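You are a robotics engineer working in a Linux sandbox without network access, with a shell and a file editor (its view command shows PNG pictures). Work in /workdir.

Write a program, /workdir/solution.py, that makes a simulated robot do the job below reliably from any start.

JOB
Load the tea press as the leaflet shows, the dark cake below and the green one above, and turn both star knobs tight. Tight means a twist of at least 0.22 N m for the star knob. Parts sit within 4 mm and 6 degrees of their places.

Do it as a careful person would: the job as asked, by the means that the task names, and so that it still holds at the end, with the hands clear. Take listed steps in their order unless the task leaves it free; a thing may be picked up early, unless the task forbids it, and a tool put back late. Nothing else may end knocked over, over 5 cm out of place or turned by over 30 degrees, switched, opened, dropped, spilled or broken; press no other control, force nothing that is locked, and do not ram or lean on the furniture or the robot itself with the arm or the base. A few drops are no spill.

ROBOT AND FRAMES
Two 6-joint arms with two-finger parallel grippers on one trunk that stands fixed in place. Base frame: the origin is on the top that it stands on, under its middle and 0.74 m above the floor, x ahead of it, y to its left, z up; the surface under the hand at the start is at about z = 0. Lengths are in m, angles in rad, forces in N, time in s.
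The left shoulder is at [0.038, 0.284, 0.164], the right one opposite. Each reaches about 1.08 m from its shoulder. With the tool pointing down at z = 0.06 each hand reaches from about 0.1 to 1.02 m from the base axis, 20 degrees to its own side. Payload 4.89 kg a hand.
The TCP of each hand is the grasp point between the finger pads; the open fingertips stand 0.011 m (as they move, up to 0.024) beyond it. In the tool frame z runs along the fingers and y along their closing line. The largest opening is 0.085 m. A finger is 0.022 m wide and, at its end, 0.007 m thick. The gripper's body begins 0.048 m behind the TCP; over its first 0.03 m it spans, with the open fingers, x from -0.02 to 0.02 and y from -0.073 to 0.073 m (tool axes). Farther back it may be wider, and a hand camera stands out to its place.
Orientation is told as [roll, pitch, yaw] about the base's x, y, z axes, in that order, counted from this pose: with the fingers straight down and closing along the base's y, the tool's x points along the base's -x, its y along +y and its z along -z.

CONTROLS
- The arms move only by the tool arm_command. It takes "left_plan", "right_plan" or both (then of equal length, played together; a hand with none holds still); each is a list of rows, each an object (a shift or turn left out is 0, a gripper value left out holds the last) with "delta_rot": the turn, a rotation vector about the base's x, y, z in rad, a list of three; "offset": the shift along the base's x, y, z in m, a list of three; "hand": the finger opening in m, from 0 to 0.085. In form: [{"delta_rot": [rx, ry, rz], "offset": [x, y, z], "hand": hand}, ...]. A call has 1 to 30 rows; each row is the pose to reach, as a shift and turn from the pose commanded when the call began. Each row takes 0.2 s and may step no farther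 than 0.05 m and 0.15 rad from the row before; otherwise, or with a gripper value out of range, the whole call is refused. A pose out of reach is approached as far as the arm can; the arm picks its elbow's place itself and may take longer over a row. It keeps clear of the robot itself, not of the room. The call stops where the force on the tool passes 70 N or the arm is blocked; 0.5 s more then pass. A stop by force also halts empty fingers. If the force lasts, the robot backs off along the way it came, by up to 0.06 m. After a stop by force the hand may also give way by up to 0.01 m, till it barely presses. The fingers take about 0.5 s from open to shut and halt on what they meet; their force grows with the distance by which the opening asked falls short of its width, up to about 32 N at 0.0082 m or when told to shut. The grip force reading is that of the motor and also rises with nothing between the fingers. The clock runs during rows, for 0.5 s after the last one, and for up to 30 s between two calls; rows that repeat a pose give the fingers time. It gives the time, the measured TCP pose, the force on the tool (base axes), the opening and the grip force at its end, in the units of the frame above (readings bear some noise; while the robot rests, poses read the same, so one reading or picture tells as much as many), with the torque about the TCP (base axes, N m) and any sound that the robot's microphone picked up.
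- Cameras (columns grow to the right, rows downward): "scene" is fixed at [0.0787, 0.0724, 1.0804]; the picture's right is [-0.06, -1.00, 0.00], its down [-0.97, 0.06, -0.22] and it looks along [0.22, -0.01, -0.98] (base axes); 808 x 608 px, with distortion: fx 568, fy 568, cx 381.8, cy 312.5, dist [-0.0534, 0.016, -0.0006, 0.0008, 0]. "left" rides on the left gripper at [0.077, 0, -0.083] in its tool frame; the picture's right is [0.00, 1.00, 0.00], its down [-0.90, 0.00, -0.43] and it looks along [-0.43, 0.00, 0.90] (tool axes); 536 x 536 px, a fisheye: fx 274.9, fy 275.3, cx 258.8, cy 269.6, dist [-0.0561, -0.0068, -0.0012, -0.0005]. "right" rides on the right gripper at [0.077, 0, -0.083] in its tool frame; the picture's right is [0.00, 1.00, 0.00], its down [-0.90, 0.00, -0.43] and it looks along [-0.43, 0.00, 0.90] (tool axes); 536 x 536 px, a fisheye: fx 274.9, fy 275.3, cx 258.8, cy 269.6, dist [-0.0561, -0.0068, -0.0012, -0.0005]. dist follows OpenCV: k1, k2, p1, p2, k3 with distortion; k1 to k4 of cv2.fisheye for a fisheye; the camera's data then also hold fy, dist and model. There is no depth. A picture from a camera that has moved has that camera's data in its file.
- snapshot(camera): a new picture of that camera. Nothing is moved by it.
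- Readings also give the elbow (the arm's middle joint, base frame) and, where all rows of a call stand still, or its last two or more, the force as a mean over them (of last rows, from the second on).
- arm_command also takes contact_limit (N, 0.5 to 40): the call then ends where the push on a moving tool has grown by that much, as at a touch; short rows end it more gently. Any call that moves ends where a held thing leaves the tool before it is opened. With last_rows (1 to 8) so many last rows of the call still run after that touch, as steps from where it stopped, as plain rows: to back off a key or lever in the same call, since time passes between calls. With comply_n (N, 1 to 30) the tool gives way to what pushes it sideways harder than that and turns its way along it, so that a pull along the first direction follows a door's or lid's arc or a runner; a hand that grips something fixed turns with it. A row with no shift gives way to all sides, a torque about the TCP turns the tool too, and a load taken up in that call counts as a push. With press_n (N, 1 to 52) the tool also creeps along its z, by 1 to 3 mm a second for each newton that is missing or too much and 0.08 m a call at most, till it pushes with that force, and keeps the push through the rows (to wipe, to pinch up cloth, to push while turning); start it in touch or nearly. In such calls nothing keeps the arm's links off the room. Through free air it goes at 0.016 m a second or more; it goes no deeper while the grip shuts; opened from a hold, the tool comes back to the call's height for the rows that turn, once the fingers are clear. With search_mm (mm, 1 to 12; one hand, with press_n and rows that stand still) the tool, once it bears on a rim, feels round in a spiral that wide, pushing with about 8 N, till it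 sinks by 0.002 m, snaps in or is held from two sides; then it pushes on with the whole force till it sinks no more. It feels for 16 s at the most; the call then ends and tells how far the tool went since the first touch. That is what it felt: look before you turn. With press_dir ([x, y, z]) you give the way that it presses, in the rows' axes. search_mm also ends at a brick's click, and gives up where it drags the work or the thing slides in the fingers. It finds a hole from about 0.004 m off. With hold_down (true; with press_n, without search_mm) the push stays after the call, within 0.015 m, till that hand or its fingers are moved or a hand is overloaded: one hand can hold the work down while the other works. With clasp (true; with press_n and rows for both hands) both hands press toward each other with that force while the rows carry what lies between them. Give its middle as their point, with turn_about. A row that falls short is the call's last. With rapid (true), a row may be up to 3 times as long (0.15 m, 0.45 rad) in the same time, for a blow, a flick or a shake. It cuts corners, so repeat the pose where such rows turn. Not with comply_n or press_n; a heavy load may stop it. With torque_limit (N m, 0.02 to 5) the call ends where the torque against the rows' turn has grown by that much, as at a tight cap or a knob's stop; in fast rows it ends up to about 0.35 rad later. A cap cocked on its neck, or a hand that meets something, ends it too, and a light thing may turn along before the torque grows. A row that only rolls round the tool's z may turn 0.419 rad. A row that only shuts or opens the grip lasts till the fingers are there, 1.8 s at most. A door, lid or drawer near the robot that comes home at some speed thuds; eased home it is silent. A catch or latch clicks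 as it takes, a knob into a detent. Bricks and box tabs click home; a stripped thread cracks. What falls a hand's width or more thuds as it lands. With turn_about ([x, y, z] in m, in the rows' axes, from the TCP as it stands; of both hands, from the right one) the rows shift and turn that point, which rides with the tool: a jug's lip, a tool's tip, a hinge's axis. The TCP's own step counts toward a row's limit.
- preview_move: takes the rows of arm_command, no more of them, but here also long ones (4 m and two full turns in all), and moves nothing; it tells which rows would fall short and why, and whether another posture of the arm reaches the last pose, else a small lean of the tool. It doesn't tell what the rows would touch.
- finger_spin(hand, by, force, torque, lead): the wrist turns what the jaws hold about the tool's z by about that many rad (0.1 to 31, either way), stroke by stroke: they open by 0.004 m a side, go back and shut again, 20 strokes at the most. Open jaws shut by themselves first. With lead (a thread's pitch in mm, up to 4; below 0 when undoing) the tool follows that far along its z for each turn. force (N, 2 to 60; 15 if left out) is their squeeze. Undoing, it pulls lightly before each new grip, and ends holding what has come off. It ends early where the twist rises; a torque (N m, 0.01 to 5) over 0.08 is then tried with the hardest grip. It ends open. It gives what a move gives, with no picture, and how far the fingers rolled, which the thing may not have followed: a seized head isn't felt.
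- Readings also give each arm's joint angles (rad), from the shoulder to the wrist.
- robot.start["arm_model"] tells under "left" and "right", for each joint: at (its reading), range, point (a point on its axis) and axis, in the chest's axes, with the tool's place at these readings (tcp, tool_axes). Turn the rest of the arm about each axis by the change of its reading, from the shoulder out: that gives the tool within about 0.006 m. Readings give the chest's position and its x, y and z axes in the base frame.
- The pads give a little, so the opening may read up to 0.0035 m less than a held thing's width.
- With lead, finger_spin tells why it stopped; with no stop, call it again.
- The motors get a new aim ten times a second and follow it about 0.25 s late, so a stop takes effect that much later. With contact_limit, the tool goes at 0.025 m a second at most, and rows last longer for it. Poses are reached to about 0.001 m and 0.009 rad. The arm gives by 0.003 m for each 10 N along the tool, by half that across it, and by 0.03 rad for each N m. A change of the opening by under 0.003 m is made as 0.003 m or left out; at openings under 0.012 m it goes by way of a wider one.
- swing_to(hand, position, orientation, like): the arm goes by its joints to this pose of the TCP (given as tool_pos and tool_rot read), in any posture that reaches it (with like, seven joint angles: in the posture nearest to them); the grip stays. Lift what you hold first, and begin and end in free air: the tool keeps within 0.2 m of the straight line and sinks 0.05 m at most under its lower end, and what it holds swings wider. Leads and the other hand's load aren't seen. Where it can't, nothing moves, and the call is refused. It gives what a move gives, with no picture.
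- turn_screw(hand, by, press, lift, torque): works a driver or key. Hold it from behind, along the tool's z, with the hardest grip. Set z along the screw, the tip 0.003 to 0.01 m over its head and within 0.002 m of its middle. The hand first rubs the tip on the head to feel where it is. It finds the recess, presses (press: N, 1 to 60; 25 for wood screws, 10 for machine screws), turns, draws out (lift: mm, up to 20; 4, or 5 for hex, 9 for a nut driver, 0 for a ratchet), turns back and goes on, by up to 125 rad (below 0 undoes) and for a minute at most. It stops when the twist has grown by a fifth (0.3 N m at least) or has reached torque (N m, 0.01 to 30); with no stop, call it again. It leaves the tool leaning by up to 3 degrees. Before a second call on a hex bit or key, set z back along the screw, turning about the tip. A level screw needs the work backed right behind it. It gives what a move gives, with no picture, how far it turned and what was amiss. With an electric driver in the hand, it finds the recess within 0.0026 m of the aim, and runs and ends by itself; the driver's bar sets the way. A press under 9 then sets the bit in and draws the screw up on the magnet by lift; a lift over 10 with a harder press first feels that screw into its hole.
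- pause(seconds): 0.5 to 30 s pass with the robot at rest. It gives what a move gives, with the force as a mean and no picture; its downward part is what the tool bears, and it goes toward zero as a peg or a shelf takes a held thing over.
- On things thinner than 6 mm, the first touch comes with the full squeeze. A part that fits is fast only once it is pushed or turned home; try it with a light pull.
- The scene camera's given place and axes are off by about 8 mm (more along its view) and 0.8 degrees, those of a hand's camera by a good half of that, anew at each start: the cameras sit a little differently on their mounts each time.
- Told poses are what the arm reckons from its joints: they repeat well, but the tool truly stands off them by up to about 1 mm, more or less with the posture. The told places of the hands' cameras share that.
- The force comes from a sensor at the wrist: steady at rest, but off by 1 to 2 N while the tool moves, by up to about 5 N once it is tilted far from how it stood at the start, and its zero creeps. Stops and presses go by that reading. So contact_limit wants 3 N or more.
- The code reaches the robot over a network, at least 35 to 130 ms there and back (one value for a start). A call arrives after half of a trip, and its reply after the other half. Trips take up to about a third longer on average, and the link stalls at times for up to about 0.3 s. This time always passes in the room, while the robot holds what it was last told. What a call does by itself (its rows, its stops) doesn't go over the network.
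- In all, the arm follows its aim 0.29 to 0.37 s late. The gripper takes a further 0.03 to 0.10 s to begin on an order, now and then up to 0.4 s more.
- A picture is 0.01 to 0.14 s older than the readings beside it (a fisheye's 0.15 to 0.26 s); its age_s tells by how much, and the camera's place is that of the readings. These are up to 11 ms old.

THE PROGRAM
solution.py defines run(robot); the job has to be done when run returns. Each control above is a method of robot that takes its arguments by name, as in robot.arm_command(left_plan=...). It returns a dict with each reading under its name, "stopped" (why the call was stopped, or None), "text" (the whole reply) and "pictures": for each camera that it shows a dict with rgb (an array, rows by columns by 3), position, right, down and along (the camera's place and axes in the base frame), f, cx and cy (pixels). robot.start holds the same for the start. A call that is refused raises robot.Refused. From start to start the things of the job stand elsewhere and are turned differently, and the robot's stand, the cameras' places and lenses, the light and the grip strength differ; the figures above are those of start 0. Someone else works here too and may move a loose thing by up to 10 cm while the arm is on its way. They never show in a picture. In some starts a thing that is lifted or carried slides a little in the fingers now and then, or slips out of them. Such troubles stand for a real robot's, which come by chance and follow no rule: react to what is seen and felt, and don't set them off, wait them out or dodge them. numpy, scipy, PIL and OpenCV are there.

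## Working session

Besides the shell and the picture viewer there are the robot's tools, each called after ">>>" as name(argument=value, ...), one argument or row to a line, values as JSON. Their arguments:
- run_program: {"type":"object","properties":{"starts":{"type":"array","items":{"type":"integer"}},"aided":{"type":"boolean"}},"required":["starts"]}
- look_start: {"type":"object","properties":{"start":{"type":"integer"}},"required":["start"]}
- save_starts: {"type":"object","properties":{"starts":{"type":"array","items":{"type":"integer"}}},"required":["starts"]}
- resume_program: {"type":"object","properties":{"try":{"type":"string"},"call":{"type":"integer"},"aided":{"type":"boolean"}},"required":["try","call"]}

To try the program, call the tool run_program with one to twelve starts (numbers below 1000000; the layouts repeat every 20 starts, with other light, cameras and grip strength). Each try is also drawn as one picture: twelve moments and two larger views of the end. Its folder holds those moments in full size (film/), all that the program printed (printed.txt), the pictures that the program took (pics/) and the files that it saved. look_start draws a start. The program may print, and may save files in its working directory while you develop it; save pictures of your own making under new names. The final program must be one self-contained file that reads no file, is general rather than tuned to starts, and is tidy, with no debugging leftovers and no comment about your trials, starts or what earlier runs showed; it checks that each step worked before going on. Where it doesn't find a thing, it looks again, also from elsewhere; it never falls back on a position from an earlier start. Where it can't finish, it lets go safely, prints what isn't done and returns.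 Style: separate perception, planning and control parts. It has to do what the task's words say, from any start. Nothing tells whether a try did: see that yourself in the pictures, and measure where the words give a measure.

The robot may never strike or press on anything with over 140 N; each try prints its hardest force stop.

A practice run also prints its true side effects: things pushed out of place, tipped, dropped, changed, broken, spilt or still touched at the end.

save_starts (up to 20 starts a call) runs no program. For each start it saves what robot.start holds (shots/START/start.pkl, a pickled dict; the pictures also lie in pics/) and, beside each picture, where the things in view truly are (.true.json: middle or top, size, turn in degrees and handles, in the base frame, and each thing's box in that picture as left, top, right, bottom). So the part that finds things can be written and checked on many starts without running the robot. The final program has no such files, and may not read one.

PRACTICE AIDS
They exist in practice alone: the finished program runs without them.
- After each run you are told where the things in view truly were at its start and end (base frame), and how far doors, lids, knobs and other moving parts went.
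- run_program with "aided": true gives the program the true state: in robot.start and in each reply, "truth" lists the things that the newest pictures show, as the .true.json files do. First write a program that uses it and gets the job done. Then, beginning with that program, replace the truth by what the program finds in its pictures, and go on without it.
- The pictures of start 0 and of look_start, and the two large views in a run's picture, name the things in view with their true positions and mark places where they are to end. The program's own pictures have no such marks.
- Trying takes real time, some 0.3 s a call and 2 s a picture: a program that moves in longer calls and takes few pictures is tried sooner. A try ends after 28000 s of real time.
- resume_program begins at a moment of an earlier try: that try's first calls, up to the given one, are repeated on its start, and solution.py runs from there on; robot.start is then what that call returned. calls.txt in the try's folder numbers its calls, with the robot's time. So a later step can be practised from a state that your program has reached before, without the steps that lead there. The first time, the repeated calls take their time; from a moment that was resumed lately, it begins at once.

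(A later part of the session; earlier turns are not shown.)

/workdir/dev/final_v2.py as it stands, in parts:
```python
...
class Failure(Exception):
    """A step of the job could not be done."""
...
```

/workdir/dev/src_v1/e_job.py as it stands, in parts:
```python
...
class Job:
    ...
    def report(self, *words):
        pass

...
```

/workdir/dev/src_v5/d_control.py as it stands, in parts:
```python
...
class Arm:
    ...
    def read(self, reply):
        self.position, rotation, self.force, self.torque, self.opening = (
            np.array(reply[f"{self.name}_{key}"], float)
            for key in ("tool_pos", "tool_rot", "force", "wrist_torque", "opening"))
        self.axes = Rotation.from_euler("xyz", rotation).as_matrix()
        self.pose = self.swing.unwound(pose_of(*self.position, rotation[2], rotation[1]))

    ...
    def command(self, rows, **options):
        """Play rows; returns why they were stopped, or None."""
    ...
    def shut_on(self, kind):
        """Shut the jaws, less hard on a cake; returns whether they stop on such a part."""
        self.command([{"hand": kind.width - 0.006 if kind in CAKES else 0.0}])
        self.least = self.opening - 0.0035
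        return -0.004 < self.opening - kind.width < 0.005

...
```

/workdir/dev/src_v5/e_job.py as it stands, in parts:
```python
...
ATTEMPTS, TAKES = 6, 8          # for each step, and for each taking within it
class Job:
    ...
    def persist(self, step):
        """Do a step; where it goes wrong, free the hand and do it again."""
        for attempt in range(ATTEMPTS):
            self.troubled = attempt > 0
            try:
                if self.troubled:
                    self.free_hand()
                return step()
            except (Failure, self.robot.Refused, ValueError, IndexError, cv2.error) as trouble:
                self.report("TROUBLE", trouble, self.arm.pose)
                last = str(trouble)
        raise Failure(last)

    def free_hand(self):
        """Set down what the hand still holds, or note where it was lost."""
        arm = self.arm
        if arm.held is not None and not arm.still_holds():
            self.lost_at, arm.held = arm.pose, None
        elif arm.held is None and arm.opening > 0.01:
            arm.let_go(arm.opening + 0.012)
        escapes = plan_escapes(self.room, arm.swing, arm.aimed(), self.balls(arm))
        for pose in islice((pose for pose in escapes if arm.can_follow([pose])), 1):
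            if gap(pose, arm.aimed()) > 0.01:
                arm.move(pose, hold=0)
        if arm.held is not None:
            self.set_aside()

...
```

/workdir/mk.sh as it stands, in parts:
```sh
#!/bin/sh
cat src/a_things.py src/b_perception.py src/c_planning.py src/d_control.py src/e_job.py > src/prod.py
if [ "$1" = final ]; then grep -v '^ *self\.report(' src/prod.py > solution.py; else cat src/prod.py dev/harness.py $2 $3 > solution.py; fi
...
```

```bash
cd /workdir && cat src/c_planning.py
```

```text
# ---------------------------------------------------------------------------
# Planning
# ---------------------------------------------------------------------------

FULL_OPENING = 0.085
ARM_OFFSET = 0.134          # of the tool from the plane in which the arm swings
ARM_LENGTH, SHOULDER_HEIGHT = 0.810, 0.164
WRIST_BACK, WRIST_HEIGHT = 0.100, 0.242
WRIST_TURN = 2.85           # either way
REACH = (0.258, 0.87)
ROW_SHIFT, ROW_TURN, ROW_ROLL = 0.045, 0.14, 0.40
LOOK_RISE, LIFT = 0.085, 0.045     # over the grasp: of the last look, and of a part just taken
OVER_PRESS, OVER_ALL, OVER_ROOM = 0.215, 0.33, 0.40
LEANS = (-0.7, 1.0)         # how far the hand can lean at the table: camera down, camera up
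ON_ITS_SIDE = 1.62          # the tilt at which a part that is let go comes to rest on its rim
LEAST_GAP = 0.003
CAMERA = np.array([-0.077, 0.0, 0.083])     # in the hand's frame


def fingertip(opening):
    """How far the fingertips stand beyond the TCP."""
    return np.sqrt(0.0571 ** 2 - (0.0376 - (FULL_OPENING - opening) / 2) ** 2) - 0.032


def wide_of(kind):
    """The opening with which the jaws come down round a part."""
    return kind.width + 0.016


def hand_balls(opening):
    """The gripper, its camera and the end of the arm as balls (x, y, z, radius) in the hand's frame."""
    half, end = opening / 2, -fingertip(opening)
    finger = [(x, half + 0.0035, end + z, 0.0055) for x in (-0.007, 0.007) for z in (0.004, 0.013)]
    finger += [(0, half + 0.007, end + 0.030, 0.015), (0, half + 0.014, end + 0.052, 0.019),
               (0, 0.043 + 0.3 * half, 0.065, 0.020), (0, 0.035, 0.095, 0.028)]
    middle = [(0, 0, 0.075, 0.030), (0, 0, 0.115, 0.040), (0, 0, 0.160, 0.044), (0, 0, 0.200, 0.048),
              (0, 0, 0.250, 0.062), (0.040, 0, 0.095, 0.024), (-0.083, 0, 0.096, 0.024), (-0.052, 0, 0.112, 0.016)]
    return np.vstack([finger, np.multiply(finger, (1, -1, 1, 1)), middle])


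def part_balls(part):
    """A part as balls in the frame that its pose is told in."""
    kind = part.kind
    points = kind.spine + kind.height / 2 * UP
    return np.column_stack([to_outer(part.pose, points), np.full(len(points), kind.width / 2 + 0.003)])


def overlap(part, other):
    """Whether two sightings claim the same room, so that only one of them can be true."""
    a, b = part_balls(part)[:, None], part_balls(other)
    return bool(np.any(np.linalg.norm((a - b)[..., :2], axis=-1) < 0.7 * (a + b)[..., 3]))


def within(places, area):
    low, high = np.transpose(area)
    return np.all((low < places[..., :2]) & (places[..., :2] < high), -1)


def backed(pose, distance):
    """The pose that lies back along the gripper by a distance."""
    return np.r_[pose[:3] + distance * axes_of(pose)[:, Z], pose[3:]]


class Swing:
    """Where one arm stands and how it gets about."""

    def __init__(self, base):
        self.base = np.array(base[:2], float)
        self.side = np.sign(self.base[1])

    def polar(self, place):
        """Distance and direction from the arm's base; the direction jumps only behind the trunk."""
        x, y = np.moveaxis(np.asarray(place)[..., :2] - self.base, -1, 0)
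        return np.hypot(x, y), wrap(np.arctan2(y, x) - 0.8 * self.side) + 0.8 * self.side

    def bearing(self, place):
        """The direction of the arm's plane, which is also the middle of the wrist's range."""
        distance, direction = self.polar(place)
        return direction + self.side * np.arcsin(ARM_OFFSET / np.maximum(distance, ARM_OFFSET))

    def unwound(self, pose):
        """The same pose with its yaw told as the wrist has to turn it."""
        pose, middle = pose.copy(), self.bearing(self.wrist(pose))
        pose[YAW] = middle + wrap(pose[YAW] - middle)
        return pose

    @staticmethod
    def wrist(poses):
        return to_outer(poses, WRIST_HEIGHT * UP[None])[..., 0, :]

    def reaches(self, poses):
        """Whether the arm gets to a pose, or to each of several, with its wrist above the table."""
        wrist = self.wrist(poses)
        distance, turn = self.polar(wrist)[0], wrap(poses[..., YAW] - self.bearing(wrist))
        lowest = self.wrist_balls(poses)[..., 0, Z]
        return (REACH[0] < distance) & (distance < REACH[1]) & (np.abs(turn) < WRIST_TURN) & (lowest > 0.09)

    def drawn_in(self, poses):
        """The poses, each moved toward the arm's base as far as its height asks."""
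        wrist = self.wrist(poses)
        distance, direction = self.polar(wrist)
        most = np.hypot(ARM_OFFSET, WRIST_BACK + np.sqrt(ARM_LENGTH ** 2 - (wrist[:, Z] - SHOULDER_HEIGHT) ** 2))
        return poses - (distance - most).clip(0)[:, None] * [pose_of(*heading(angle)) for angle in direction]

    def wrist_balls(self, poses):
        """The joints behind the tool, for a pose or for each of several."""
        wrist = self.wrist(poses)
        bearing = self.bearing(wrist)
        normal = np.stack([-np.sin(bearing), np.cos(bearing), 0 * bearing], -1)
        back = np.cross(axes_of(poses)[..., Z], normal)
        joint = wrist + WRIST_BACK * back / np.linalg.norm(back, axis=-1, keepdims=True)
        points = np.stack([joint + share * self.side * ARM_OFFSET * normal for share in (0, 0.5, 1)], -2)
        return np.concatenate([points, np.full_like(points[..., :1], 0.06)], -1)

    def parked(self):
        """Swung round behind its own base with the upper arm upright, out of the other arm's way."""
        bearing = self.side * 2.7
        place = self.base + 0.50 * heading(bearing) - self.side * ARM_OFFSET * heading(bearing + np.pi / 2)
        return pose_of(*place, OVER_ROOM, bearing)

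    def arc(self, start, goal):
        """Closely spaced poses from start to goal, round the arm's base."""
        (near, first), (far, last) = self.polar(start), self.polar(goal)
        length = np.hypot(far - near, (last - first) * max(near, far))
        share = np.linspace(0, 1, 2 + int(max(length / 0.035, np.abs(goal - start)[YAW:].max() / 0.135)))
        poses = start + share[:, None] * (goal - start)
        places = self.base + ((near + share * (far - near)) * heading(first + share * (last - first))).T
        bounds = np.array([start[:2], goal[:2], self.base - 0.45, self.base + 0.45])
        poses[:, :2] = places.clip(bounds.min(0), bounds.max(0))
        return poses


# A solid is an upright prism: a rectangle, grown all round by its rounding, and hollow behind its skin.
Solid = namedtuple("Solid", "x y top rounding yaw half_x half_y bottom skin", defaults=(0.0, 0.0, 0.0, -1.0, 1.0))


def solid_of(part):
    kind, heights = part.kind, part.hull[:, Z]
    return Solid(*part.middle[:2], heights.max(), kind.width / 2, direction_of(axes_of(part.pose)[:, X]),
                 (kind.length - kind.width) / 2, bottom=heights.min() if heights.min() > 0.05 else -1.0,
                 skin=0.003 if kind is RING and not part.pose[PITCH] else 1.0)


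class Room:
    """What is known to stand on the table."""

    def __init__(self, swings):
        self.trunk = [Solid(0, 0, 0.06, 0.047), Solid(0.01, 0, 0.10, 0, half_x=0.05, half_y=0.02, bottom=0.06)]
        self.robot = self.trunk + [Solid(-0.02, 0, 0.3, 0.03)] + [Solid(*swing.base, 0.24, 0.075) for swing in swings]
        self.sides = [Solid(0.4, side * 1.2, 0.2, 0, half_x=0.6, half_y=0.5) for side in (-1, 1)]
        self.wall = WORK_AREA[X][1]     # how far ahead the arms may go
        self.press = None
        self.leaflet = None
        self.parts = []         # those that lie loose
        self.fitted = []        # those that are in the press
        self.doubted = []

    def rod(self, side, press=None):
        return to_outer(self.press if press is None else press, np.array([[side * ROD_OFFSET, 0, 0]]))[0, :2]

    def stack(self):
        """The boss of the press and what is on it."""
        return [Solid(*self.press[:2], BOSS_TOP, BOSS_RADIUS)] + [solid_of(part) for part in self.fitted]

    @property
    def stack_top(self):
        return max(solid.top for solid in self.stack())

    def encloses(self, part):
        """Whether a loose part lies in or on the stack."""
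        return gap(part.middle, self.press) < 0.03

    def fixed(self):
        """The press with what is in it."""
        if self.press is None:
            return []
        rods = [Solid(*self.rod(side), ROD_TOP, ROD_RADIUS) for side in (-1, 1)]
        return rods + [Solid(*self.press[:2], PLATE_TOP, 0, self.press[YAW], *PLATE_HALF)] + self.stack()

    def things(self, but=None):
        return self.fixed() + [solid_of(part) for part in self.parts if part is not but]

    def solids(self, but=None):
        return self.robot + self.sides + self.things(but)

    def distance(self, points, solids):
        """How far each point is from the wall, the leaflet and the solids; negative inside them."""
        x, y, top, rounding, yaw, half_x, half_y, bottom, skin = np.array(solids).T
        dx, dy = points[..., :1] - x, points[..., 1:2] - y
        along = np.abs(dx * np.cos(yaw) + dy * np.sin(yaw)) - half_x
        across = np.abs(dy * np.cos(yaw) - dx * np.sin(yaw)) - half_y
        over = np.maximum(points[..., 2:] - top, bottom - points[..., 2:])
        beside = corner_distance(along, across) - rounding
        distance = corner_distance(np.maximum(beside, -beside - skin), over).min(-1)
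        distance = np.minimum(distance, self.wall - points[..., X])
        if self.leaflet is not None:
            x, y, z = np.moveaxis(to_inner(self.leaflet, points), -1, 0)
            front = (z * LEAFLET_LEAN - x * LEAFLET_TOP) / np.hypot(LEAFLET_LEAN, LEAFLET_TOP)
            profile = np.maximum(np.maximum(front, x - LEAFLET_DEPTH), z - LEAFLET_TOP)
            distance = np.minimum(distance, corner_distance(profile, np.abs(y) - LEAFLET_HALF) - 0.005)
        return distance

    def clearance(self, swing, poses, balls, solids):
        """The least gap, at each of the poses, between the room and the balls or the wrist."""
        wrist = swing.wrist_balls(poses)
        others = [solid for solid in solids if gap(solid, swing.base) > 1e-6]
        return np.minimum((self.distance(to_outer(poses, balls[:, :3]), solids) - balls[:, 3]).min(1),
                          (self.distance(wrist[..., :3], others) - wrist[..., 3]).min(1))

    def hides(self, camera, part, balls):
        """Whether something fixed or one of the balls takes a part's place or covers it from a camera."""
        top = part.pose[:3] + part.kind.height * UP
        sight = top + np.linspace(0, 1, 60)[:, None] * (camera - top)
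        solids = self.robot + self.stack()
        return (self.distance(part.pose[:3], solids) < part.kind.width / 2 - 0.008
                or self.distance(sight, solids).min() < 0.003
                or np.any(np.linalg.norm(sight[:, None] - balls[:, :3], axis=-1) < balls[:, 3]))

    def note(self, seen, in_view):
        """Take in the parts that a picture shows; in_view tells which places it shows well."""
        fresh = []
        for part in sorted(seen, key=lambda part: -part.trust - 0.3 * (part.kind is RING)):
            if not any(overlap(part, other) for other in fresh):
                fresh.append(part)
        for old in list(self.parts):
            twin = next((part for part in fresh if overlap(part, old)), None)
            rival = twin is not None and (twin.kind is not old.kind or gap(twin.pose, old.pose) > 0.02)
            if rival and old.trust > twin.trust + 0.1 and not in_view(old):
                fresh.remove(twin)
            elif twin is not None or in_view(old):
                self.parts.remove(old)
        self.parts += fresh

    def doubt(self, part):
        """Remember a sighting that came to nothing."""
        self.doubted.append(part)

    def mistrust(self, part):
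        """The trust that a part needs where the like of it has come to nothing before."""
        return max([0.0] + [old.trust + 0.05 for old in self.doubted
                            if old.kind is part.kind and gap(old.pose, part.pose) < 0.04])

    def likeliest(self, kind):
        """The part of a kind to take next: of those clearly seen, the nearest to the press."""
        parts = [part for part in self.parts if part.kind is kind]
        return max(parts, key=lambda part: min(part.trust, 0.75) - 0.05 * gap(part.pose, self.press), default=None)


def corner_distance(a, b):
    """The distance from a body, given the distances from two faces of it that meet squarely."""
    return np.hypot(np.maximum(a, 0), np.maximum(b, 0)) + np.minimum(np.maximum(a, b), 0)


def plan_route(room, swing, start, goal, balls, floor):
    """Poses from start to goal that keep as low as floor and what stands in the way allow."""
    def clear_of_robot(pose):
        for centre in (np.zeros(2), swing.base * (1, -1)):
            if 0 < gap(pose, centre) < 0.2:
                away = (pose[:2] - centre) / gap(pose, centre) + (0.7, 0)
                return [pose + pose_of(*(0.2 - gap(pose, centre)) * away / np.linalg.norm(away))]
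        return []

    stops = [start, goal]
    if gap(start, goal) > 0.03 or abs(goal[YAW] - start[YAW]) > 0.3:
        stops[1:1] = clear_of_robot(start) + clear_of_robot(goal)
    poses = np.vstack([start] + [swing.arc(a, b)[1:] for a, b in zip(stops, stops[1:])])
    hand, wrist = to_outer(poses, balls[:, :3]), swing.wrist_balls(poses)
    front = np.maximum((hand[..., X] + balls[:, 3]).max(1), (wrist[..., X] + wrist[..., 3]).max(1))
    poses[1:-1, X] -= (front[1:-1] - room.wall).clip(0)
    levels = np.arange(floor, max(floor, OVER_ALL) + 0.03, 0.015)
    trials = np.repeat(poses[:, None], len(levels), 1)
    trials[..., Z] = levels
    solids = room.things() + room.trunk
    clear = room.clearance(swing, trials.reshape(-1, 6), balls, solids).reshape(len(poses), -1)
    enough = np.minimum(0.022, clear[:, -1:] - 0.001)
    need = levels[(np.minimum.accumulate(clear[:, ::-1], 1)[:, ::-1] >= enough).argmax(1)]
    need[~within(poses, WORK_AREA)] = OVER_ROOM
    need = np.max([need, np.r_[need[1:], need[-1]], np.r_[need[0], need[:-1]]], 0)
    need[[0, -1]] = np.maximum(need[[0, -1]], (start[Z], goal[Z]))
    index = np.arange(len(poses))
    poses[:, Z] = np.max(need - 0.028 * np.abs(index[:, None] - index), 1)
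    return list(swing.drawn_in(poses)) + [goal]


def plan_views(room, swing, place, turn):
    """Poses of the hand that show a place from the side that a turn of the wrist gives, the best first."""
    best = pose_of(*place[:2], OVER_PRESS, swing.bearing(place) + turn)
    shifts = product(*[np.arange(-5, 6) * 0.04] * 2, [0.0], np.arange(8) * np.pi / 4, [0.0], [0.0])
    poses = np.array([swing.unwound(best + shift) for shift in shifts])
    poses = poses[swing.reaches(poses) & within(poses, WORK_AREA)]
    cameras, spot = to_outer(poses, CAMERA[None])[:, 0], np.r_[place[:2], 0.03]
    ahead, aside, _ = np.einsum("ni,nij->jn", spot - cameras, axes_of(poses))
    sights = spot + np.linspace(0.1, 1, 20)[:, None, None] * (cameras - spot)
    fit = ((np.abs(ahead - 0.04) < 0.14) & (np.abs(aside) < 0.2)
           & (room.clearance(swing, poses, hand_balls(FULL_OPENING), room.solids()) > 0.015))
    cost = (np.linalg.norm(cameras - to_outer(best, CAMERA[None]), axis=1) + 0.03 * np.abs(poses[:, YAW] - best[YAW])
            + 0.1 * (room.distance(sights, room.robot).min(0) < 0.01))
    return poses[fit][np.argsort(cost[fit])[:40:4]]


def plan_escapes(room, swing, start, balls):
    """Poses above the hand and to its sides that it gets to without coming nearer to anything."""
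    height = max(0.04, OVER_PRESS - start[Z])
    for far, angle in [(0.0, 0.0)] + list(product((0.05, 0.12), np.arange(8) * np.pi / 4)):
        way = np.linspace(start, start + pose_of(*far * heading(angle), height), 10)
        clearance = room.clearance(swing, way, balls, room.solids())
        if not far or clearance.min() >= min(clearance[0], 0.01):
            yield way[-1]


def grasp_pose(part, yaw, lean):
    """The pose of the hand that has its pads on the sides of a part."""
    kind = part.kind
    if part.upright and not lean:
        return pose_of(*part.pose[:2], kind.tip + fingertip(kind.width), yaw)
    depth = 0.007
    lowest = 0.002 + 0.011 * abs(np.sin(lean)) + depth * np.cos(lean)
    pads = pose_of(*part.middle[:2], max(part.middle[Z], lowest), yaw, lean)
    return backed(pads, fingertip(kind.width) - depth)


def approach_clearance(room, swing, part, goal, opening):
    """The least gap round the hand as it comes down, and then along its own axis, to a pose at a part."""
    poses = [backed(goal, distance) for distance in np.linspace(0, LOOK_RISE, 8)]
    poses += [poses[-1] + pose_of(z=height) for height in np.arange(0.02, 0.13, 0.025)]
    return room.clearance(swing, np.array(poses), hand_balls(opening), room.solids(but=part)).min()


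def righting(kind, axis):
    """The lean that stands up a held part with this axis, or else lays it on its side, and the tilt that is left."""
    tilt = wrap(np.arctan2(axis[X], axis[Z]), 2 * np.pi if kind.sided else np.pi)
    lean = np.clip(-tilt, *LEANS)
    if abs(tilt + lean) > 0.9:
        lean = np.clip(np.sign(tilt) * ON_ITS_SIDE - tilt, *LEANS)
    return lean, tilt + lean


def grasp_turns(part, present):
    """The yaws and leans with which the jaws shut squarely on a part, as (cost, yaw, lean)."""
    kind, axes = part.kind, axes_of(part.pose)
    if kind is BAR:
        first, step = direction_of(axes[:, X]), np.pi
    elif not part.upright:
        first, step = direction_of(axes[:, Z]), np.pi / 12
    elif kind is KNOB:
        first, step = part.pose[YAW] + np.pi / 12, np.pi / 6
    else:
        first, step = present[YAW], np.pi / 12
    for yaw in first + np.arange(0, 2 * np.pi - 0.01, step):
        for lean in (0.0, 0.3, -0.3, 0.55, -0.5, 0.8, *LEANS):
            axis = axes[:, Z] @ axes_of(pose_of(yaw=yaw, pitch=lean))
            if part.upright:
                yield 8 * abs(lean), yaw, lean
            elif abs(axis[Y]) < (0.5 if kind is BAR else 0.18):
                last_lean, tilt = righting(kind, axis)
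                yield lean ** 2 + last_lean ** 2 + 6 * abs(axis[Y]) + 6 * abs(tilt), yaw, lean


def plan_grasps(room, swing, part, present):
    """The ways for one arm to take a part, as (cost, pose)."""
    for cost, yaw, lean in grasp_turns(part, present):
        grasp = swing.unwound(grasp_pose(part, yaw, lean))
        if not (swing.reaches(grasp) and swing.reaches(backed(grasp, LOOK_RISE))):
            continue
        clearance = approach_clearance(room, swing, part, grasp, wide_of(part.kind))
        if clearance > LEAST_GAP:
            cost += (0.03 / min(clearance, 0.03) + 1.5 * swing.polar(grasp)[0]
                     + 0.1 * abs(grasp[YAW] - swing.bearing(grasp)))
            if gap(present, grasp) < 0.15:
                cost += 0.2 * abs(grasp[YAW] - present[YAW]) - 0.5
            yield cost, grasp


def plan_shoves(room, part):
    """Ways to move a part that can't be grasped, the best first.

    Each is the spot where the shut fingertips start, their level shift, and whether they press on the part.
    One that stands on edge is pushed over; else it is drawn away from all that hems it in, but not in the press.
    """
    axes, hull, solids = axes_of(part.pose), part.hull, room.solids(but=part)
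    shifts = 0.06 * np.array([(*heading(direction_of(axes[:, Z]) + k * np.pi / 12), 0.0) for k in range(24)])
    high = room.distance(part.middle * (1, 1, 0) + 0.1 * UP + shifts, solids)
    low = [room.distance(hull + 0.004 * UP + share * shifts[:, None], solids).min(1) for share in (0.3, 0.6, 1)]
    order = np.argsort(-high - 2 * np.minimum(low, 0.01).sum(0))
    half = part.kind.spine[-1, X]
    top = np.r_[part.middle[:2], hull[:, Z].max() - half * abs(axes[Z, X])]
    spots = [top + along * axes[:, X] for along in sorted({0.0, -0.9 * half, 0.9 * half}, key=abs)]
    in_press = room.encloses(part)
    if in_press:
        spots[0][Z] = max(top[Z], room.stack_top + 0.015)
    if part.on_edge or in_press:
        shift = shifts[order[order % 12 == 0][0]]
        yield spots[0] - shift / 2 - 0.007 * UP, shift, False
    if not in_press:
        yield from product(spots, shifts[order[:4]], [True])


def plan_touches(room, swing, part, spot, shift):
    """The ways for one arm to bring its shut fingertips to a spot at a part and shift them, as (cost, pose)."""
    for yaw, lean in product(np.arange(24) * np.pi / 12, (0.0, 0.3, -0.3, 0.55, -0.5)):
        start = swing.unwound(backed(pose_of(*spot, yaw, lean), fingertip(0.0)))
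        ends = np.array([start, start + pose_of(*shift)])
        if swing.reaches(ends).all():
            clearance = min(approach_clearance(room, swing, part, pose, 0.0) for pose in ends)
            if clearance > LEAST_GAP:
                yield 0.03 / min(clearance, 0.03) + abs(lean) + 1.5 * swing.polar(start)[0], start


def plan_putting_aside(room, swing, held, present):
    """Poses of the hand that set a held part down, as upright as can be, where it can well be taken again."""
    lean, tilt = righting(held.kind, axes_of(held.pose)[:, Z])
    if abs(tilt) > 1.8:
        lean, tilt = present[PITCH], LEANS[1]
    balls = hand_balls(wide_of(held.kind))
    up = axes_of(pose_of(pitch=lean))[Z]
    height = -min((held.hull @ up).min(), (balls[:, :3] @ up - balls[:, 3]).min())
    spots = level_grid((0.12, 0.47), (-0.40, 0.41), height, 0.04).reshape(-1, 3)
    poses = np.array([swing.unwound(pose_of(*spot, yaw, lean)) for spot in spots for yaw in np.arange(8) * np.pi / 4])
    again = poses + pose_of(pitch=np.clip(tilt, *LEANS) - lean)
    fit = np.all([swing.reaches(stack) & (np.abs(swing.polar(swing.wrist(stack))[0] - 0.55) < 0.2)
                  for stack in (poses, again)], 0)
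    poses, again, solids = poses[fit], again[fit], room.solids()
    hand = np.minimum(*(room.clearance(swing, stack, balls, solids) for stack in (poses, again)))
    part = np.min([room.distance(poses[:, :3] * (1, 1, 0) + z * UP, solids) - need
                   for z, need in ((0.005, held.kind.length / 2 + 0.06), (0.12, 0.11), (0.22, 0.11))], 0)
    cost = (np.hypot(*(poses[:, :2] - present[:2]).T) + 0.03 * np.abs(poses[:, YAW] - present[YAW])
            - 20 * np.minimum(part, 0) - 40 * np.minimum(hand - 0.03, 0))
    return poses[np.argsort(cost)[:20]]


def hand_pose_for(held, place, yaw):
    """The pose of the upright hand that has the foot of a held part at place."""
    return pose_of(*(place - axes_of(pose_of(yaw=yaw)) @ held.pose[:3]), yaw)


def plan_setting(room, swing, held, place, yaws, present):
    """Of the given yaws, the one at which the hand best sets a held part down at place."""
    poses = np.array([swing.unwound(hand_pose_for(held, place, yaw)) for yaw in yaws])
    poses = poses[swing.reaches(poses)]
    if not len(poses):
        raise Failure(f"the place of the {held.kind.name} is out of reach")
    solids = [solid for solid in room.solids() if gap(solid, place) > 0.01]
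    clearance = room.clearance(swing, poses, hand_balls(wide_of(held.kind)), solids)
    return poses[np.argmax(np.minimum(clearance, 0.02) - 0.002 * np.abs(poses[:, YAW] - present[YAW]))][YAW]
```

```bash
cd /workdir && cat dev/harness.py; ls runs/045_start13252/pics | grep png | tr '\n' ' '; echo; awk 'NR>70{printf "%s:%s:%s ", $1,$2,substr($4,1,1)}' runs/045_start13252/calls.txt; cat dev/t25.py
```

```text
# ===================== development harness =====================
import pickle, time, traceback
np.set_printoptions(precision=4, suppress=True, linewidth=250)
_LOG = open('log.txt', 'w'); _REC = []; _S = {'clock': 0, 'truth': None, 'n': 0, 'tag': ''}
def _log(*a):
    print(f"[{_S['n']} {_S['clock']:.0f}]", *[round(float(x), 4) if isinstance(x, (float, np.floating)) else x for x in a], file=_LOG, flush=True)
def _short(T): return [(t['name'], tuple(t['centre']), t['yaw'], t['tilt']) for t in T or []]
class _Spy:
    def __init__(s, r): s.r = r; s.start = r.start; s.Refused = r.Refused; s.known = {}
    def __getattr__(s, name):
        f = getattr(s.r, name)
        def call(**kw):
            _S['n'] += 1
            if _S['clock'] > _S.get('cap', 1500): raise RuntimeError('time cap')
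            try: o = f(**kw)
            except s.r.Refused as e: _log('REFUSED', name, e); raise
            _S['clock'] = o.get('clock', _S['clock'])
            if o.get('truth'): _S['truth'] = o['truth']
            if name == 'preview_move':
                if 'fall short' in o['text']: _log('preview', o['text'][:160].replace('\n', ' '))
            elif o.get('stopped') and 'as much as was asked' not in o['stopped']: _log('STOP', o['stopped'][:200])
            for l in o['text'].split('\n'):
                if any(w in l for w in ('sound', 'heard', 'thud', 'crack', 'click')): _log('SOUND', l[:200])
            if name == 'arm_command': _S['last'] = {k: v for k, v in o.items() if k not in ('pictures', 'text', 'truth')}
            _REC.append((_S['n'], name, _S['clock'], _short(o.get('truth')), {k: o.get(k) for k in ('left_tool_pos', 'right_tool_pos', 'left_opening', 'right_opening')}))
            return o
        return call
_PICS = []
_look = Arm.look
def _look2(self):
    v = _look(self)
    import inspect
    who = [f.function for f in inspect.stack()[1:5] if f.function not in ('wrapped', '<listcomp>', '<genexpr>')]
    pic = dict(v.lens); pic['rgb'] = cv2.imencode('.png', np.ascontiguousarray(pic['rgb']))[1]
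    _PICS.append(dict(n=_S['n'], who=who, side=self.name, pic=pic, corr=self.correction, table=self.table, truth=_S['truth'], pose=self.pose, axes=self.axes, opening=self.opening,
                      held=None if self.held is None else (self.held.kind.name, self.held.pose), press=self.press, mount=self.mount, tag=_S['tag']))
    return v
Arm.look = _look2
def _true(job):
    T = [t for t in _S['truth'] or [] if t['name'] == _S['tag']]
    a = job.arm
    if a.held is None or not T: return ''
    t = min(T, key=lambda t: np.linalg.norm(t['centre'] - a.position))
    return f"| true-believed {((t['centre'] - a.position) @ a.axes - to_outer(a.held.pose, a.held.kind.height / 2 * UP[None])[0]).round(4) * 1e3} tilt {t['tilt']}"
Job.report = lambda self, *a: _log(*a, _true(self))
def _trace(cls, name, before=None, after=None):
    f = getattr(cls, name)
    def wrapped(self, *a, **k):
        if before: before(self, *a)
        r = f(self, *a, **k)
        if after: after(self, r, *a)
        return r
    setattr(cls, name, wrapped)
def _parts(job):
    out = []
    for p in job.room.parts:
        d = min([gap(t['centre'], p.pose) for t in _S['truth'] or [] if t['name'] == p.kind.name] + [9])
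        out.append(f"{p.kind.name.split()[-1 if 'tea' not in p.kind.name else 0]}({p.pose[0]:.3f},{p.pose[1]:.3f}) t{p.trust:.2f} e{d*1e3:.0f}")
    return ' | '.join(out)
def _tag(job, t): _S['tag'] = t; _log('==', t)
_trace(Job, 'survey', after=lambda j, r: _log('survey', [a.press[[0, 1, 3]] for a in j.arms], 'leaflet', j.room.leaflet, 'wall', j.room.wall - j.room.press[0], '\n     ', _parts(j)))
_trace(Job, 'load', before=lambda j, l: _tag(j, l.kind.name))
_trace(Job, 'start_knob', before=lambda j, s: _tag(j, 'star knob'))
_trace(Job, 'examine', before=lambda j, k, p: _log('EXAMINE', k.name, p[:2]), after=lambda j, r, k, p: _log('NOTE examined', r and f"{r.middle.round(3)} tilt {np.degrees(r.pose[PITCH]):.0f} t{r.trust:.2f}", [(t['centre'], t['tilt']) for t in _S['truth'] or [] if t['name'] == k.name and (r is None or gap(t['centre'], r.middle) < 0.05)]))
_trace(Job, 'sweep', before=lambda j, p: len(p) == 1 and _log('SWEEP', j.arm.name))
_trace(Job, 'set_aside', before=lambda j, *a: _log('SET ASIDE', np.degrees(j.arm.held.pose[3:5])), after=lambda j, r: _log('NOTE aside', j.arm.name, j.lost_at, j.arm.pose[3:5]))
_trace(Job, 'shove', before=lambda j, p: _log('NOTE DRAG', p.middle), after=lambda j, r, p: _log('NOTE dragged', j.arm.pose[:5]))
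_trace(Job, 'reach', after=lambda j, r, *a: _log('reach', j.arm.name, r if r is None else r[:5]))
_trace(Job, 'close_on', after=lambda j, r, p, g: _log('close', r, p.middle, round(p.trust, 2), 'lean', g[PITCH], j.arm.opening, '' if p.upright else 'NOTE odd'))
_find = Hunt.find
def _find2(self, area, hints=()):
    t0 = time.time(); p = _find(self, area, hints)
    T = [t for t in _S['truth'] or [] if t['name'] == self.kind.name]
    t = p and min(T, key=lambda t: gap(t['centre'], p.middle), default=None)
    _HUNTS.append(dict(n=_S['n'], kind=self.kind.name, area=area, hints=hints, solids=[tuple(s) for s in self.distance.keywords['solids']], leaflet=self.distance.func.__self__.leaflet, count=len(self.views), truth=T))
    c = p and to_outer(p.pose, self.kind.height / 2 * UP[None])[0]
    _log('NOTE HUNT', p and f"{c.round(3)} tilt {np.degrees(p.pose[PITCH]):.0f} t{p.trust:.2f}", t and f"| err {((c - t['centre']) * 1e3).round(0)} true tilt {t['tilt']}", f'{time.time() - t0:.0f}s')
    return p
Hunt.find = _find2; _HUNTS = []
_run = run
def run(robot):
    _S['truth'] = robot.start.get('truth')
    t = time.time()
    try: _run(_Spy(robot))
    except Exception: _log(traceback.format_exc()); print(traceback.format_exc()[-400:])
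    import resource; _log('end', time.time() - t, 'MB', resource.getrusage(0).ru_maxrss // 1024)
    pickle.dump(dict(pics=_PICS, rec=_REC, hunts=_HUNTS), open('out.pkl', 'wb'))
000_left.png 000_right.png 000_scene.png 007_left.png 010_left.png 014_left.png 017_left.png 021_left.png 024_left.png 028_left.png 032_left.png 035_left.png 039_left.png 042_left.png 052_right.png 056_right.png 059_right.png 063_right.png 066_right.png 069_right.png 073_right.png 077_right.png 080_right.png 084_right.png 087_right.png 091_right.png 099_right.png 102_right.png 111_right.png 115_right.png 122_right.png 126_right.png 132_right.png 141_left.png 148_left.png 152_left.png 160_left.png 164_left.png 169_left.png 173_left.png 180_left.png 183_left.png 190_left.png 193_left.png 201_left.png 204_left.png 211_left.png 214_left.png 223_left.png 226_left.png 230_left.png 233_left.png 242_left.png 245_left.png 252_left.png 255_left.png 263_left.png 267_left.png 273_left.png 276_left.png 331_right.png 337_right.png 342_right.png 
71:108.1:a 72:108.2:s 73:117.1:p 74:121.4:a 75:121.5:s 76:123.6:a 77:124.9:a 78:126.2:a 79:128.5:a 80:130.2:a 81:130.3:s 82:131.3:a 83:134.6:a 84:134.7:s 85:136.0:a 86:137.3:a 87:138.6:a 88:140.4:a 89:141.6:a 90:143.1:a 91:144.4:a 92:144.4:s 93:145.1:p 94:148.4:a 95:148.5:s 96:150.5:a 97:151.8:a 98:153.1:a 99:155.4:a 100:156.5:a 101:156.6:s 102:157.6:a 103:161.7:a 104:161.8:s 105:163.2:a 106:164.7:a 107:166.3:a 108:167.8:a 109:169.1:a 110:169.1:s 111:176.3:a 112:182.5:a 113:182.6:p 114:188.9:a 115:195.2:a 116:196.7:a 117:196.8:s 118:198.9:a 119:200.2:a 120:201.5:a 121:203.8:a 122:205.6:a 123:205.6:s 124:206.6:a 125:210.3:a 126:210.4:s 127:211.7:a 128:213.0:a 129:214.3:a 130:215.9:a 131:217.0:a 132:218.5:a 133:219.8:a 134:219.9:s 135:220.4:p 136:224.1:a 137:224.2:s 138:226.2:a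 139:227.5:a 140:229.8:a 141:231.5:a 142:231.6:s 143:232.6:a 144:237.1:a 145:237.1:s 146:238.5:a 147:239.8:a 148:241.3:a 149:242.4:a 150:243.7:a 151:245.0:a 152:245.1:s 153:245.9:p 154:247.8:a 155:247.9:s 156:249.9:a 157:251.2:a 158:252.6:a 159:254.8:a 160:256.8:a 161:256.8:s 162:257.9:a 163:260.4:a 164:260.5:s 165:261.9:a 166:263.2:a 167:264.9:a 168:266.0:a 169:267.3:a 170:268.6:a 171:268.7:s 172:269.3:p 173:272.2:a 174:272.3:s 175:274.3:a 176:275.6:a 177:276.9:a 178:279.2:a 179:280.9:a 180:281.0:s 181:282.0:a 182:285.7:a 183:285.7:s 184:287.1:a 185:288.4:a 186:289.7:a 187:291.2:a 188:292.3:a 189:293.6:a 190:294.9:a 191:295.0:s 192:295.7:p 193:298.4:a 194:298.5:s 195:300.6:a 196:302.9:a 197:304.1:a 198:304.2:s 199:305.1:a 200:308.4:a 201:308.5:s 202:309.9:a 203:311.2:a 204:312.5:a 205:314.0:a 206:315.5:a 207:316.8:a 208:318.1:a 209:318.1:s 210:318.3:p 211:320.8:a 212:320.9:s 213:322.9:a 214:324.2:a 215:325.5:a 216:327.8:a 217:329.5:a 218:329.6:s 219:330.6:a 220:333.5:a 221:333.6:s 222:335.0:a 223:336.3:a 224:337.6:a 225:340.1:a 226:341.1:a 227:342.2:a 228:343.6:a 229:343.6:s 230:344.1:p 231:346.8:a 232:346.9:s 233:349.0:a 234:350.3:a 235:351.6:a 236:353.9:a 237:355.6:a 238:355.7:s 239:356.7:a 240:361.8:a 241:361.9:s 242:363.3:a 243:364.6:a 244:365.9:a 245:367.2:a 246:371.3:a 247:372.6:a 248:373.5:a 249:375.0:a 250:378.3:a 251:379.6:a 252:380.9:a 253:382.2:a 254:383.9:a 255:387.4:a 256:388.5:a 257:392.1:a 258:393.2:a 259:394.5:a 260:395.8:a 261:397.6:a 262:401.1:a 263:402.6:a 264:406.1:a 265:407.2:a 266:408.5:a 267:409.8:a 268:411.5:a 269:415.0:a 270:416.1:a 271:419.6:a 272:420.7:a 273:422.0:a 274:423.3:a 275:425.0:a 276:428.5:a 277:429.6:a 278:432.3:a 279:433.4:a 280:434.7:a 281:436.0:a 282:437.7:a 283:439.6:a 284:441.1:a 285:447.8:a 286:454.9:a 287:456.4:a 288:456.6:p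 289:463.1:a 290:466.3:a 291:466.4:s 292:468.6:a 293:469.9:a 294:471.1:a 295:473.5:a 296:475.2:a 297:475.2:s 298:476.3:a 299:482.6:a 300:484.9:a 301:485.0:s 302:486.4:a 303:487.8:a 304:491.9:a 305:493.2:a 306:494.1:a 307:495.2:a 308:498.5:a 309:499.8:a 310:501.1:a 311:502.4:a 312:504.1:a 313:507.6:a 314:508.7:a 315:512.2:a 316:513.3:a 317:514.6:a 318:515.9:a 319:517.6:a 320:521.1:a 321:522.2:a 322:525.7:a 323:526.8:a 324:528.1:a 325:529.4:a 326:531.1:a 327:534.6:a 328:535.8:a 329:539.2:a 330:540.3:a 331:541.6:a 332:543.0:a 333:544.7:a 334:548.2:a 335:549.3:a 336:551.8:a 337:552.9:a 338:554.2:a 339:555.5:a 340:557.2:a 341:558.5:a 342:559.6:a 343:560.5:a 344:562.0:a 345:563.1:a 346:564.6:a 347:566.1:a 348:567.2:a 349:568.3:a 350:569.4:a 351:570.8:a 352:572.3:a 353:573.2:a 354:574.5:a 355:575.6:a 356:577.0:a 357:578.5:a 358:579.4:a 359:584.3:a 360:585.6:a 361:586.9:a 362:588.2:a 363:589.9:a 364:593.5:a 365:594.6:a 366:597.5:a 367:598.6:a 368:599.9:a 369:601.2:a 370:602.9:a 371:605.4:a 372:606.5:a 373:607.6:a 374:613.9:a 375:615.4:a 376:616.7:a 377:618.0:a 378:619.8:a 379:623.3:a 380:624.4:a 381:627.2:a 382:628.4:a 383:629.6:a 384:630.9:a 385:632.7:a 386:635.1:a 387:636.2:a 388:637.7:a 389:639.0:a 390:640.3:a 391:641.6:a 392:643.3:a 393:644.2:a 394:645.3:a 395:646.4:a 396:647.9:a 397:649.4:a 398:650.7:a 399:652.0:a 400:653.7:a 401:654.8:a 402:655.7:a 403:656.6:a 404:657.5:a 405:658.4:a 406:659.3:a 407:660.2:a 408:661.1:a 409:662.0:a 410:663.1:a 411:664.2:a 412:665.7:a 413:667.2:a 414:668.5:a 415:669.8:a 416:671.5:a 417:672.6:a 418:674.1:a 419:675.2:a 420:676.7:a 421:678.2:a 422:679.5:a 423:680.8:a 424:682.6:a 425:683.5:a 426:684.6:a 427:685.6:a 428:685.7:p 429:687.2:a exec(open('/workdir/dev/lib.py').read())
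run=sys.argv[1]; n=int(sys.argv[2]); k=int(sys.argv[3]) if len(sys.argv)>3 else 12
fs=sorted(glob.glob(f'/workdir/{run}/pics/*_*.png'),key=lambda f:int(f.split('/')[-1].split('_')[0]))
fs=fs[n:][:k]
ims=[]
for f in fs:
    im=cv2.imread(f); im=cv2.resize(np.clip(im*1.3,0,255).astype(np.uint8),(400,400),interpolation=cv2.INTER_AREA)
    p=json.load(open(f[:-3]+'json'))
    ims.append(label(im,f.split('/')[-1]+' %.3f %.3f %.3f'%tuple(p['position'])))
sheet(ims,4)
```

```bash
cd /workdir && cat > solution.py <<'EOF'
def show(tag, r):
    print(tag, r.get("stopped"), *(f"{k}={r[k]}" for k in ("left_tool_pos", "left_force", "left_opening", "left_grip_force")))
def run(robot):
    show("start", robot.start)
    r = robot.arm_command(left_plan=[{"hand": 0.0}]); show("shut", r); print(r["text"][:500])
    r = robot.arm_command(left_plan=[{}] * 3); show("rest", r)
EOF
```

```text
(no output)
```

>>> resume_program(
  try="045_start13252",
  call=196,
)

```text
start 13252: the program ran to its end; ended at 305 s after 2 calls; force stops 1, the hardest at 70 N; side effects: press block is still touched; picture: runs/046_start13252/film.png
truly, at the start (base frame, m): mould ring middle [0.42, 0.13, 0.015], turned 168.0 degrees; dark tea cake middle [0.408, 0.345, 0.009], turned -46.0 degrees; plunger middle [0.098, 0.111, 0.012], turned -23.0 degrees; mould ring middle [0.248, -0.361, 0.015], turned 123.0 degrees; green tea cake middle [0.438, 0.03, 0.009], turned -102.0 degrees; plunger middle [0.344, -0.303, 0.012], turned 84.0 degrees; pressure cap middle [0.282, 0.221, 0.011], turned -51.0 degrees; yoke bar middle [0.15, -0.058, 0.009], turned 127.0 degrees; star knob middle [0.354, -0.211, 0.012], turned 48.0 degrees; star knob middle [0.442, -0.409, 0.012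], turned -169.0 degrees; leaflet middle [0.633, -0.109, 0.133], turned -83.0 degrees
truly, at the end (base frame, m): mould ring middle [0.315, 0.001, 0.031], turned 153.0 degrees; dark tea cake middle [0.315, 0.002, 0.032], turned -60.0 degrees; plunger middle [0.315, 0.0, 0.053], turned -13.0 degrees; mould ring middle [0.316, 0.001, 0.072], turned 138.0 degrees; green tea cake middle [0.315, 0.001, 0.073], turned -100.0 degrees; plunger middle [0.316, 0.001, 0.094], turned 84.0 degrees; pressure cap middle [0.282, 0.221, 0.011], turned -50.0 degrees; yoke bar middle [0.15, -0.058, 0.009], turned 127.0 degrees; star knob middle [0.354, -0.211, 0.012], turned 48.0 degrees; star knob middle [0.442, -0.409, 0.012], turned -169.0 degrees
start None left_tool_pos=[0.2837, 0.2209, 0.0236] left_force=[0.1, -0.3, 0.2] left_opening=0.0741 left_grip_force=0.1
shut stopped in row 1 (left hand): the force on the tool passed its limit at 70 N (the readings are from after the stop); the commanded pose is now the measured one left_tool_pos=[0.2838, 0.2206, 0.0247] left_force=[0.0, -0.3, -0.1] left_opening=0.0572 left_grip_force=28.0
clock: 304.1
left_tool_pos: [0.2838, 0.2206, 0.0247]
left_tool_rot: [-0.002, 0.005, -0.255]
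left_force: [0.0, -0.3, -0.1]
left_mean force: [-1.61, 0.29, 5.33]
left_wrist_torque: [0.04, -0.03, -0.03]
left_opening: 0.0572
left_grip_force: 28.0
left_joint angles: [0.264, -0.145, 0.0, 2.658, 2.508, 1.569, 0.009]
left_elbow: [-0.001, 0.429, 0.585]
right_tool_pos: [-0.3351, -0.7548, 0.3996]
right_tool_rot: [0.004, 0.007, -2.703]
right_force: [-0.2, -0.5, 0.9]
right_mean force: [0.06, -0.29, 0.43]
righ
rest None left_tool_pos=[0.2836, 0.2207, 0.0248] left_force=[-1.0, 0.3, -0.1] left_opening=0.0572 left_grip_force=28.5
```

```bash
cd /workdir && cat > solution.py <<'EOF'
def show(tag, r):
    print(tag, r.get("stopped"), *(f"{k}={r.get(k)}" for k in ("clock", "left_tool_pos", "left_force", "left_opening", "left_grip_force")))
def run(robot):
    def go(tag, rows, **k):
        r = robot.arm_command(left_plan=rows, **k); show(tag, r); return r
    show("start", robot.start)
    go("near", [{"hand": 0.061}])
    go("shut", [{"hand": 0.0}])
    go("rest", [{}] * 3)
    go("open", [{"hand": 0.074}])
    go("soft", [{"hand": 0.056}])
    go("shut", [{"hand": 0.0}])
    go("open", [{"hand": 0.074}])
    go("soft", [{"hand": 0.054}])
    go("shut", [{"hand": 0.0}])
    go("open", [{"hand": 0.074}])
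    go("shut", [{"hand": 0.0}])
    go("open", [{"hand": 0.074}])
    go("shut", [{"hand": 0.0}])
EOF
```

```text
(no output)
```

>>> resume_program(
  try="045_start13252",
  call=196,
)

```text
start 13252: the program ran to its end; ended at 322 s after 13 calls; force stops 0; side effects: press block is still touched; picture: runs/047_start13252/film.png
truly, at the start (base frame, m): mould ring middle [0.42, 0.13, 0.015], turned 168.0 degrees; dark tea cake middle [0.408, 0.345, 0.009], turned -46.0 degrees; plunger middle [0.098, 0.111, 0.012], turned -23.0 degrees; mould ring middle [0.248, -0.361, 0.015], turned 123.0 degrees; green tea cake middle [0.438, 0.03, 0.009], turned -102.0 degrees; plunger middle [0.344, -0.303, 0.012], turned 84.0 degrees; pressure cap middle [0.282, 0.221, 0.011], turned -51.0 degrees; yoke bar middle [0.15, -0.058, 0.009], turned 127.0 degrees; star knob middle [0.354, -0.211, 0.012], turned 48.0 degrees; star knob middle [0.442, -0.409, 0.012], turned -169.0 degrees; leaflet middle [0.633, -0.109, 0.133], turned -83.0 degrees
truly, at the end (base frame, m): mould ring middle [0.315, 0.001, 0.031], turned 153.0 degrees; plunger middle [0.315, 0.0, 0.053], turned -13.0 degrees; mould ring middle [0.316, 0.001, 0.072], turned 138.0 degrees; plunger middle [0.316, 0.001, 0.094], turned 84.0 degrees; pressure cap middle [0.282, 0.222, 0.011], turned -50.0 degrees; yoke bar middle [0.15, -0.058, 0.009], turned 127.0 degrees; star knob middle [0.354, -0.211, 0.012], turned 48.0 degrees; star knob middle [0.442, -0.409, 0.012], turned -169.0 degrees
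start None clock=302.9 left_tool_pos=[0.2837, 0.2209, 0.0236] left_force=[0.1, -0.3, 0.2] left_opening=0.0741 left_grip_force=0.1
near None clock=303.9 left_tool_pos=[0.2837, 0.2209, 0.0235] left_force=[0.0, -0.2, 0.3] left_opening=0.0611 left_grip_force=0.0
shut None clock=305.8 left_tool_pos=[0.2838, 0.2208, 0.0247] left_force=[-0.6, 1.3, 4.2] left_opening=0.0572 left_grip_force=28.5
rest None clock=307.1 left_tool_pos=[0.2839, 0.2208, 0.0249] left_force=[-1.3, 1.9, 5.4] left_opening=0.0572 left_grip_force=28.5
open None clock=308.6 left_tool_pos=[0.2839, 0.2208, 0.025] left_force=[0.4, 0.0, 0.4] left_opening=0.0741 left_grip_force=0.1
soft None clock=309.7 left_tool_pos=[0.2839, 0.2208, 0.025] left_force=[0.7, 0.0, 0.0] left_opening=0.0572 left_grip_force=3.8
shut None clock=311.5 left_tool_pos=[0.2839, 0.2208, 0.0251] left_force=[-0.8, 0.9, 2.6] left_opening=0.0572 left_grip_force=27.8
open None clock=312.6 left_tool_pos=[0.2839, 0.2208, 0.0251] left_force=[0.2, -0.1, 0.2] left_opening=0.0749 left_grip_force=0.0
soft None clock=314.5 left_tool_pos=[0.2838, 0.2208, 0.0251] left_force=[-2.3, 0.9, 4.5] left_opening=0.0572 left_grip_force=17.0
shut None clock=316.0 left_tool_pos=[0.2836, 0.2209, 0.0252] left_force=[-0.3, -0.4, 0.1] left_opening=0.0572 left_grip_force=28.6
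open None clock=317.1 left_tool_pos=[0.2836, 0.2209, 0.0252] left_force=[-0.3, 0.3, 0.0] left_opening=0.0749 left_grip_force=0.0
shut None clock=318.8 left_tool_pos=[0.2842, 0.221, 0.0252] left_force=[0.1, -0.1, 0.2] left_opening=0.0572 left_grip_force=28.6
open None clock=320.4 left_tool_pos=[0.2843, 0.221, 0.0252] left_force=[0.0, -0.3, 0.5] left_opening=0.0749 left_grip_force=0.1
shut None clock=322.3 left_tool_pos=[0.2839, 0.2211, 0.025] left_force=[-0.4, 1.2, 1.3] left_opening=0.0572 left_grip_force=28.6
```

```bash
cd /workdir && python3 - <<'EOF'
import re
p='src/d_control.py'; s=open(p).read()
old='''        """Shut the jaws, less hard on a cake; returns whether they stop on such a part."""
'''
new='''        """Shut the jaws gently, and less hard on a cake; returns whether they stop on such a part."""
        self.command([{"hand": kind.width + 0.003}])
'''
assert s.count(old)==1; open(p,'w').write(s.replace(old,new))
p='src/e_job.py'; s=open(p).read()
old=s[s.index('        for attempt in range(ATTEMPTS):'):s.index('    def free_hand(self):')]
new='''        trouble = None
        for attempt in range(ATTEMPTS):
            self.troubled = attempt > 0
            try:
                if self.troubled:
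                    print(f"Trying again because {trouble}.")
                    self.free_hand()
                return step()
            except (Failure, self.robot.Refused, ValueError, IndexError, cv2.error) as error:
                self.report("TROUBLE", error, self.arm.pose)
                trouble = str(error)
        raise Failure(trouble)

'''
open(p,'w').write(s.replace(old,new))
EOF
./mk.sh final && diff dev/final_v2.py solution.py; awk 'length>120' solution.py; grep -n "report" solution.py
```

```text
1428c1428,1429
<         """Shut the jaws, less hard on a cake; returns whether they stop on such a part."""
---
>         """Shut the jaws gently, and less hard on a cake; returns whether they stop on such a part."""
>         self.command([{"hand": kind.width + 0.003}])
1825a1827
>         trouble = None
1829a1832
>                     print(f"Trying again because {trouble}.")
1832,1834c1835,1837
<             except (Failure, self.robot.Refused, ValueError, IndexError, cv2.error) as trouble:
<                 last = str(trouble)
<         raise Failure(last)
---
>             except (Failure, self.robot.Refused, ValueError, IndexError, cv2.error) as error:
>                 trouble = str(error)
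>         raise Failure(trouble)
```

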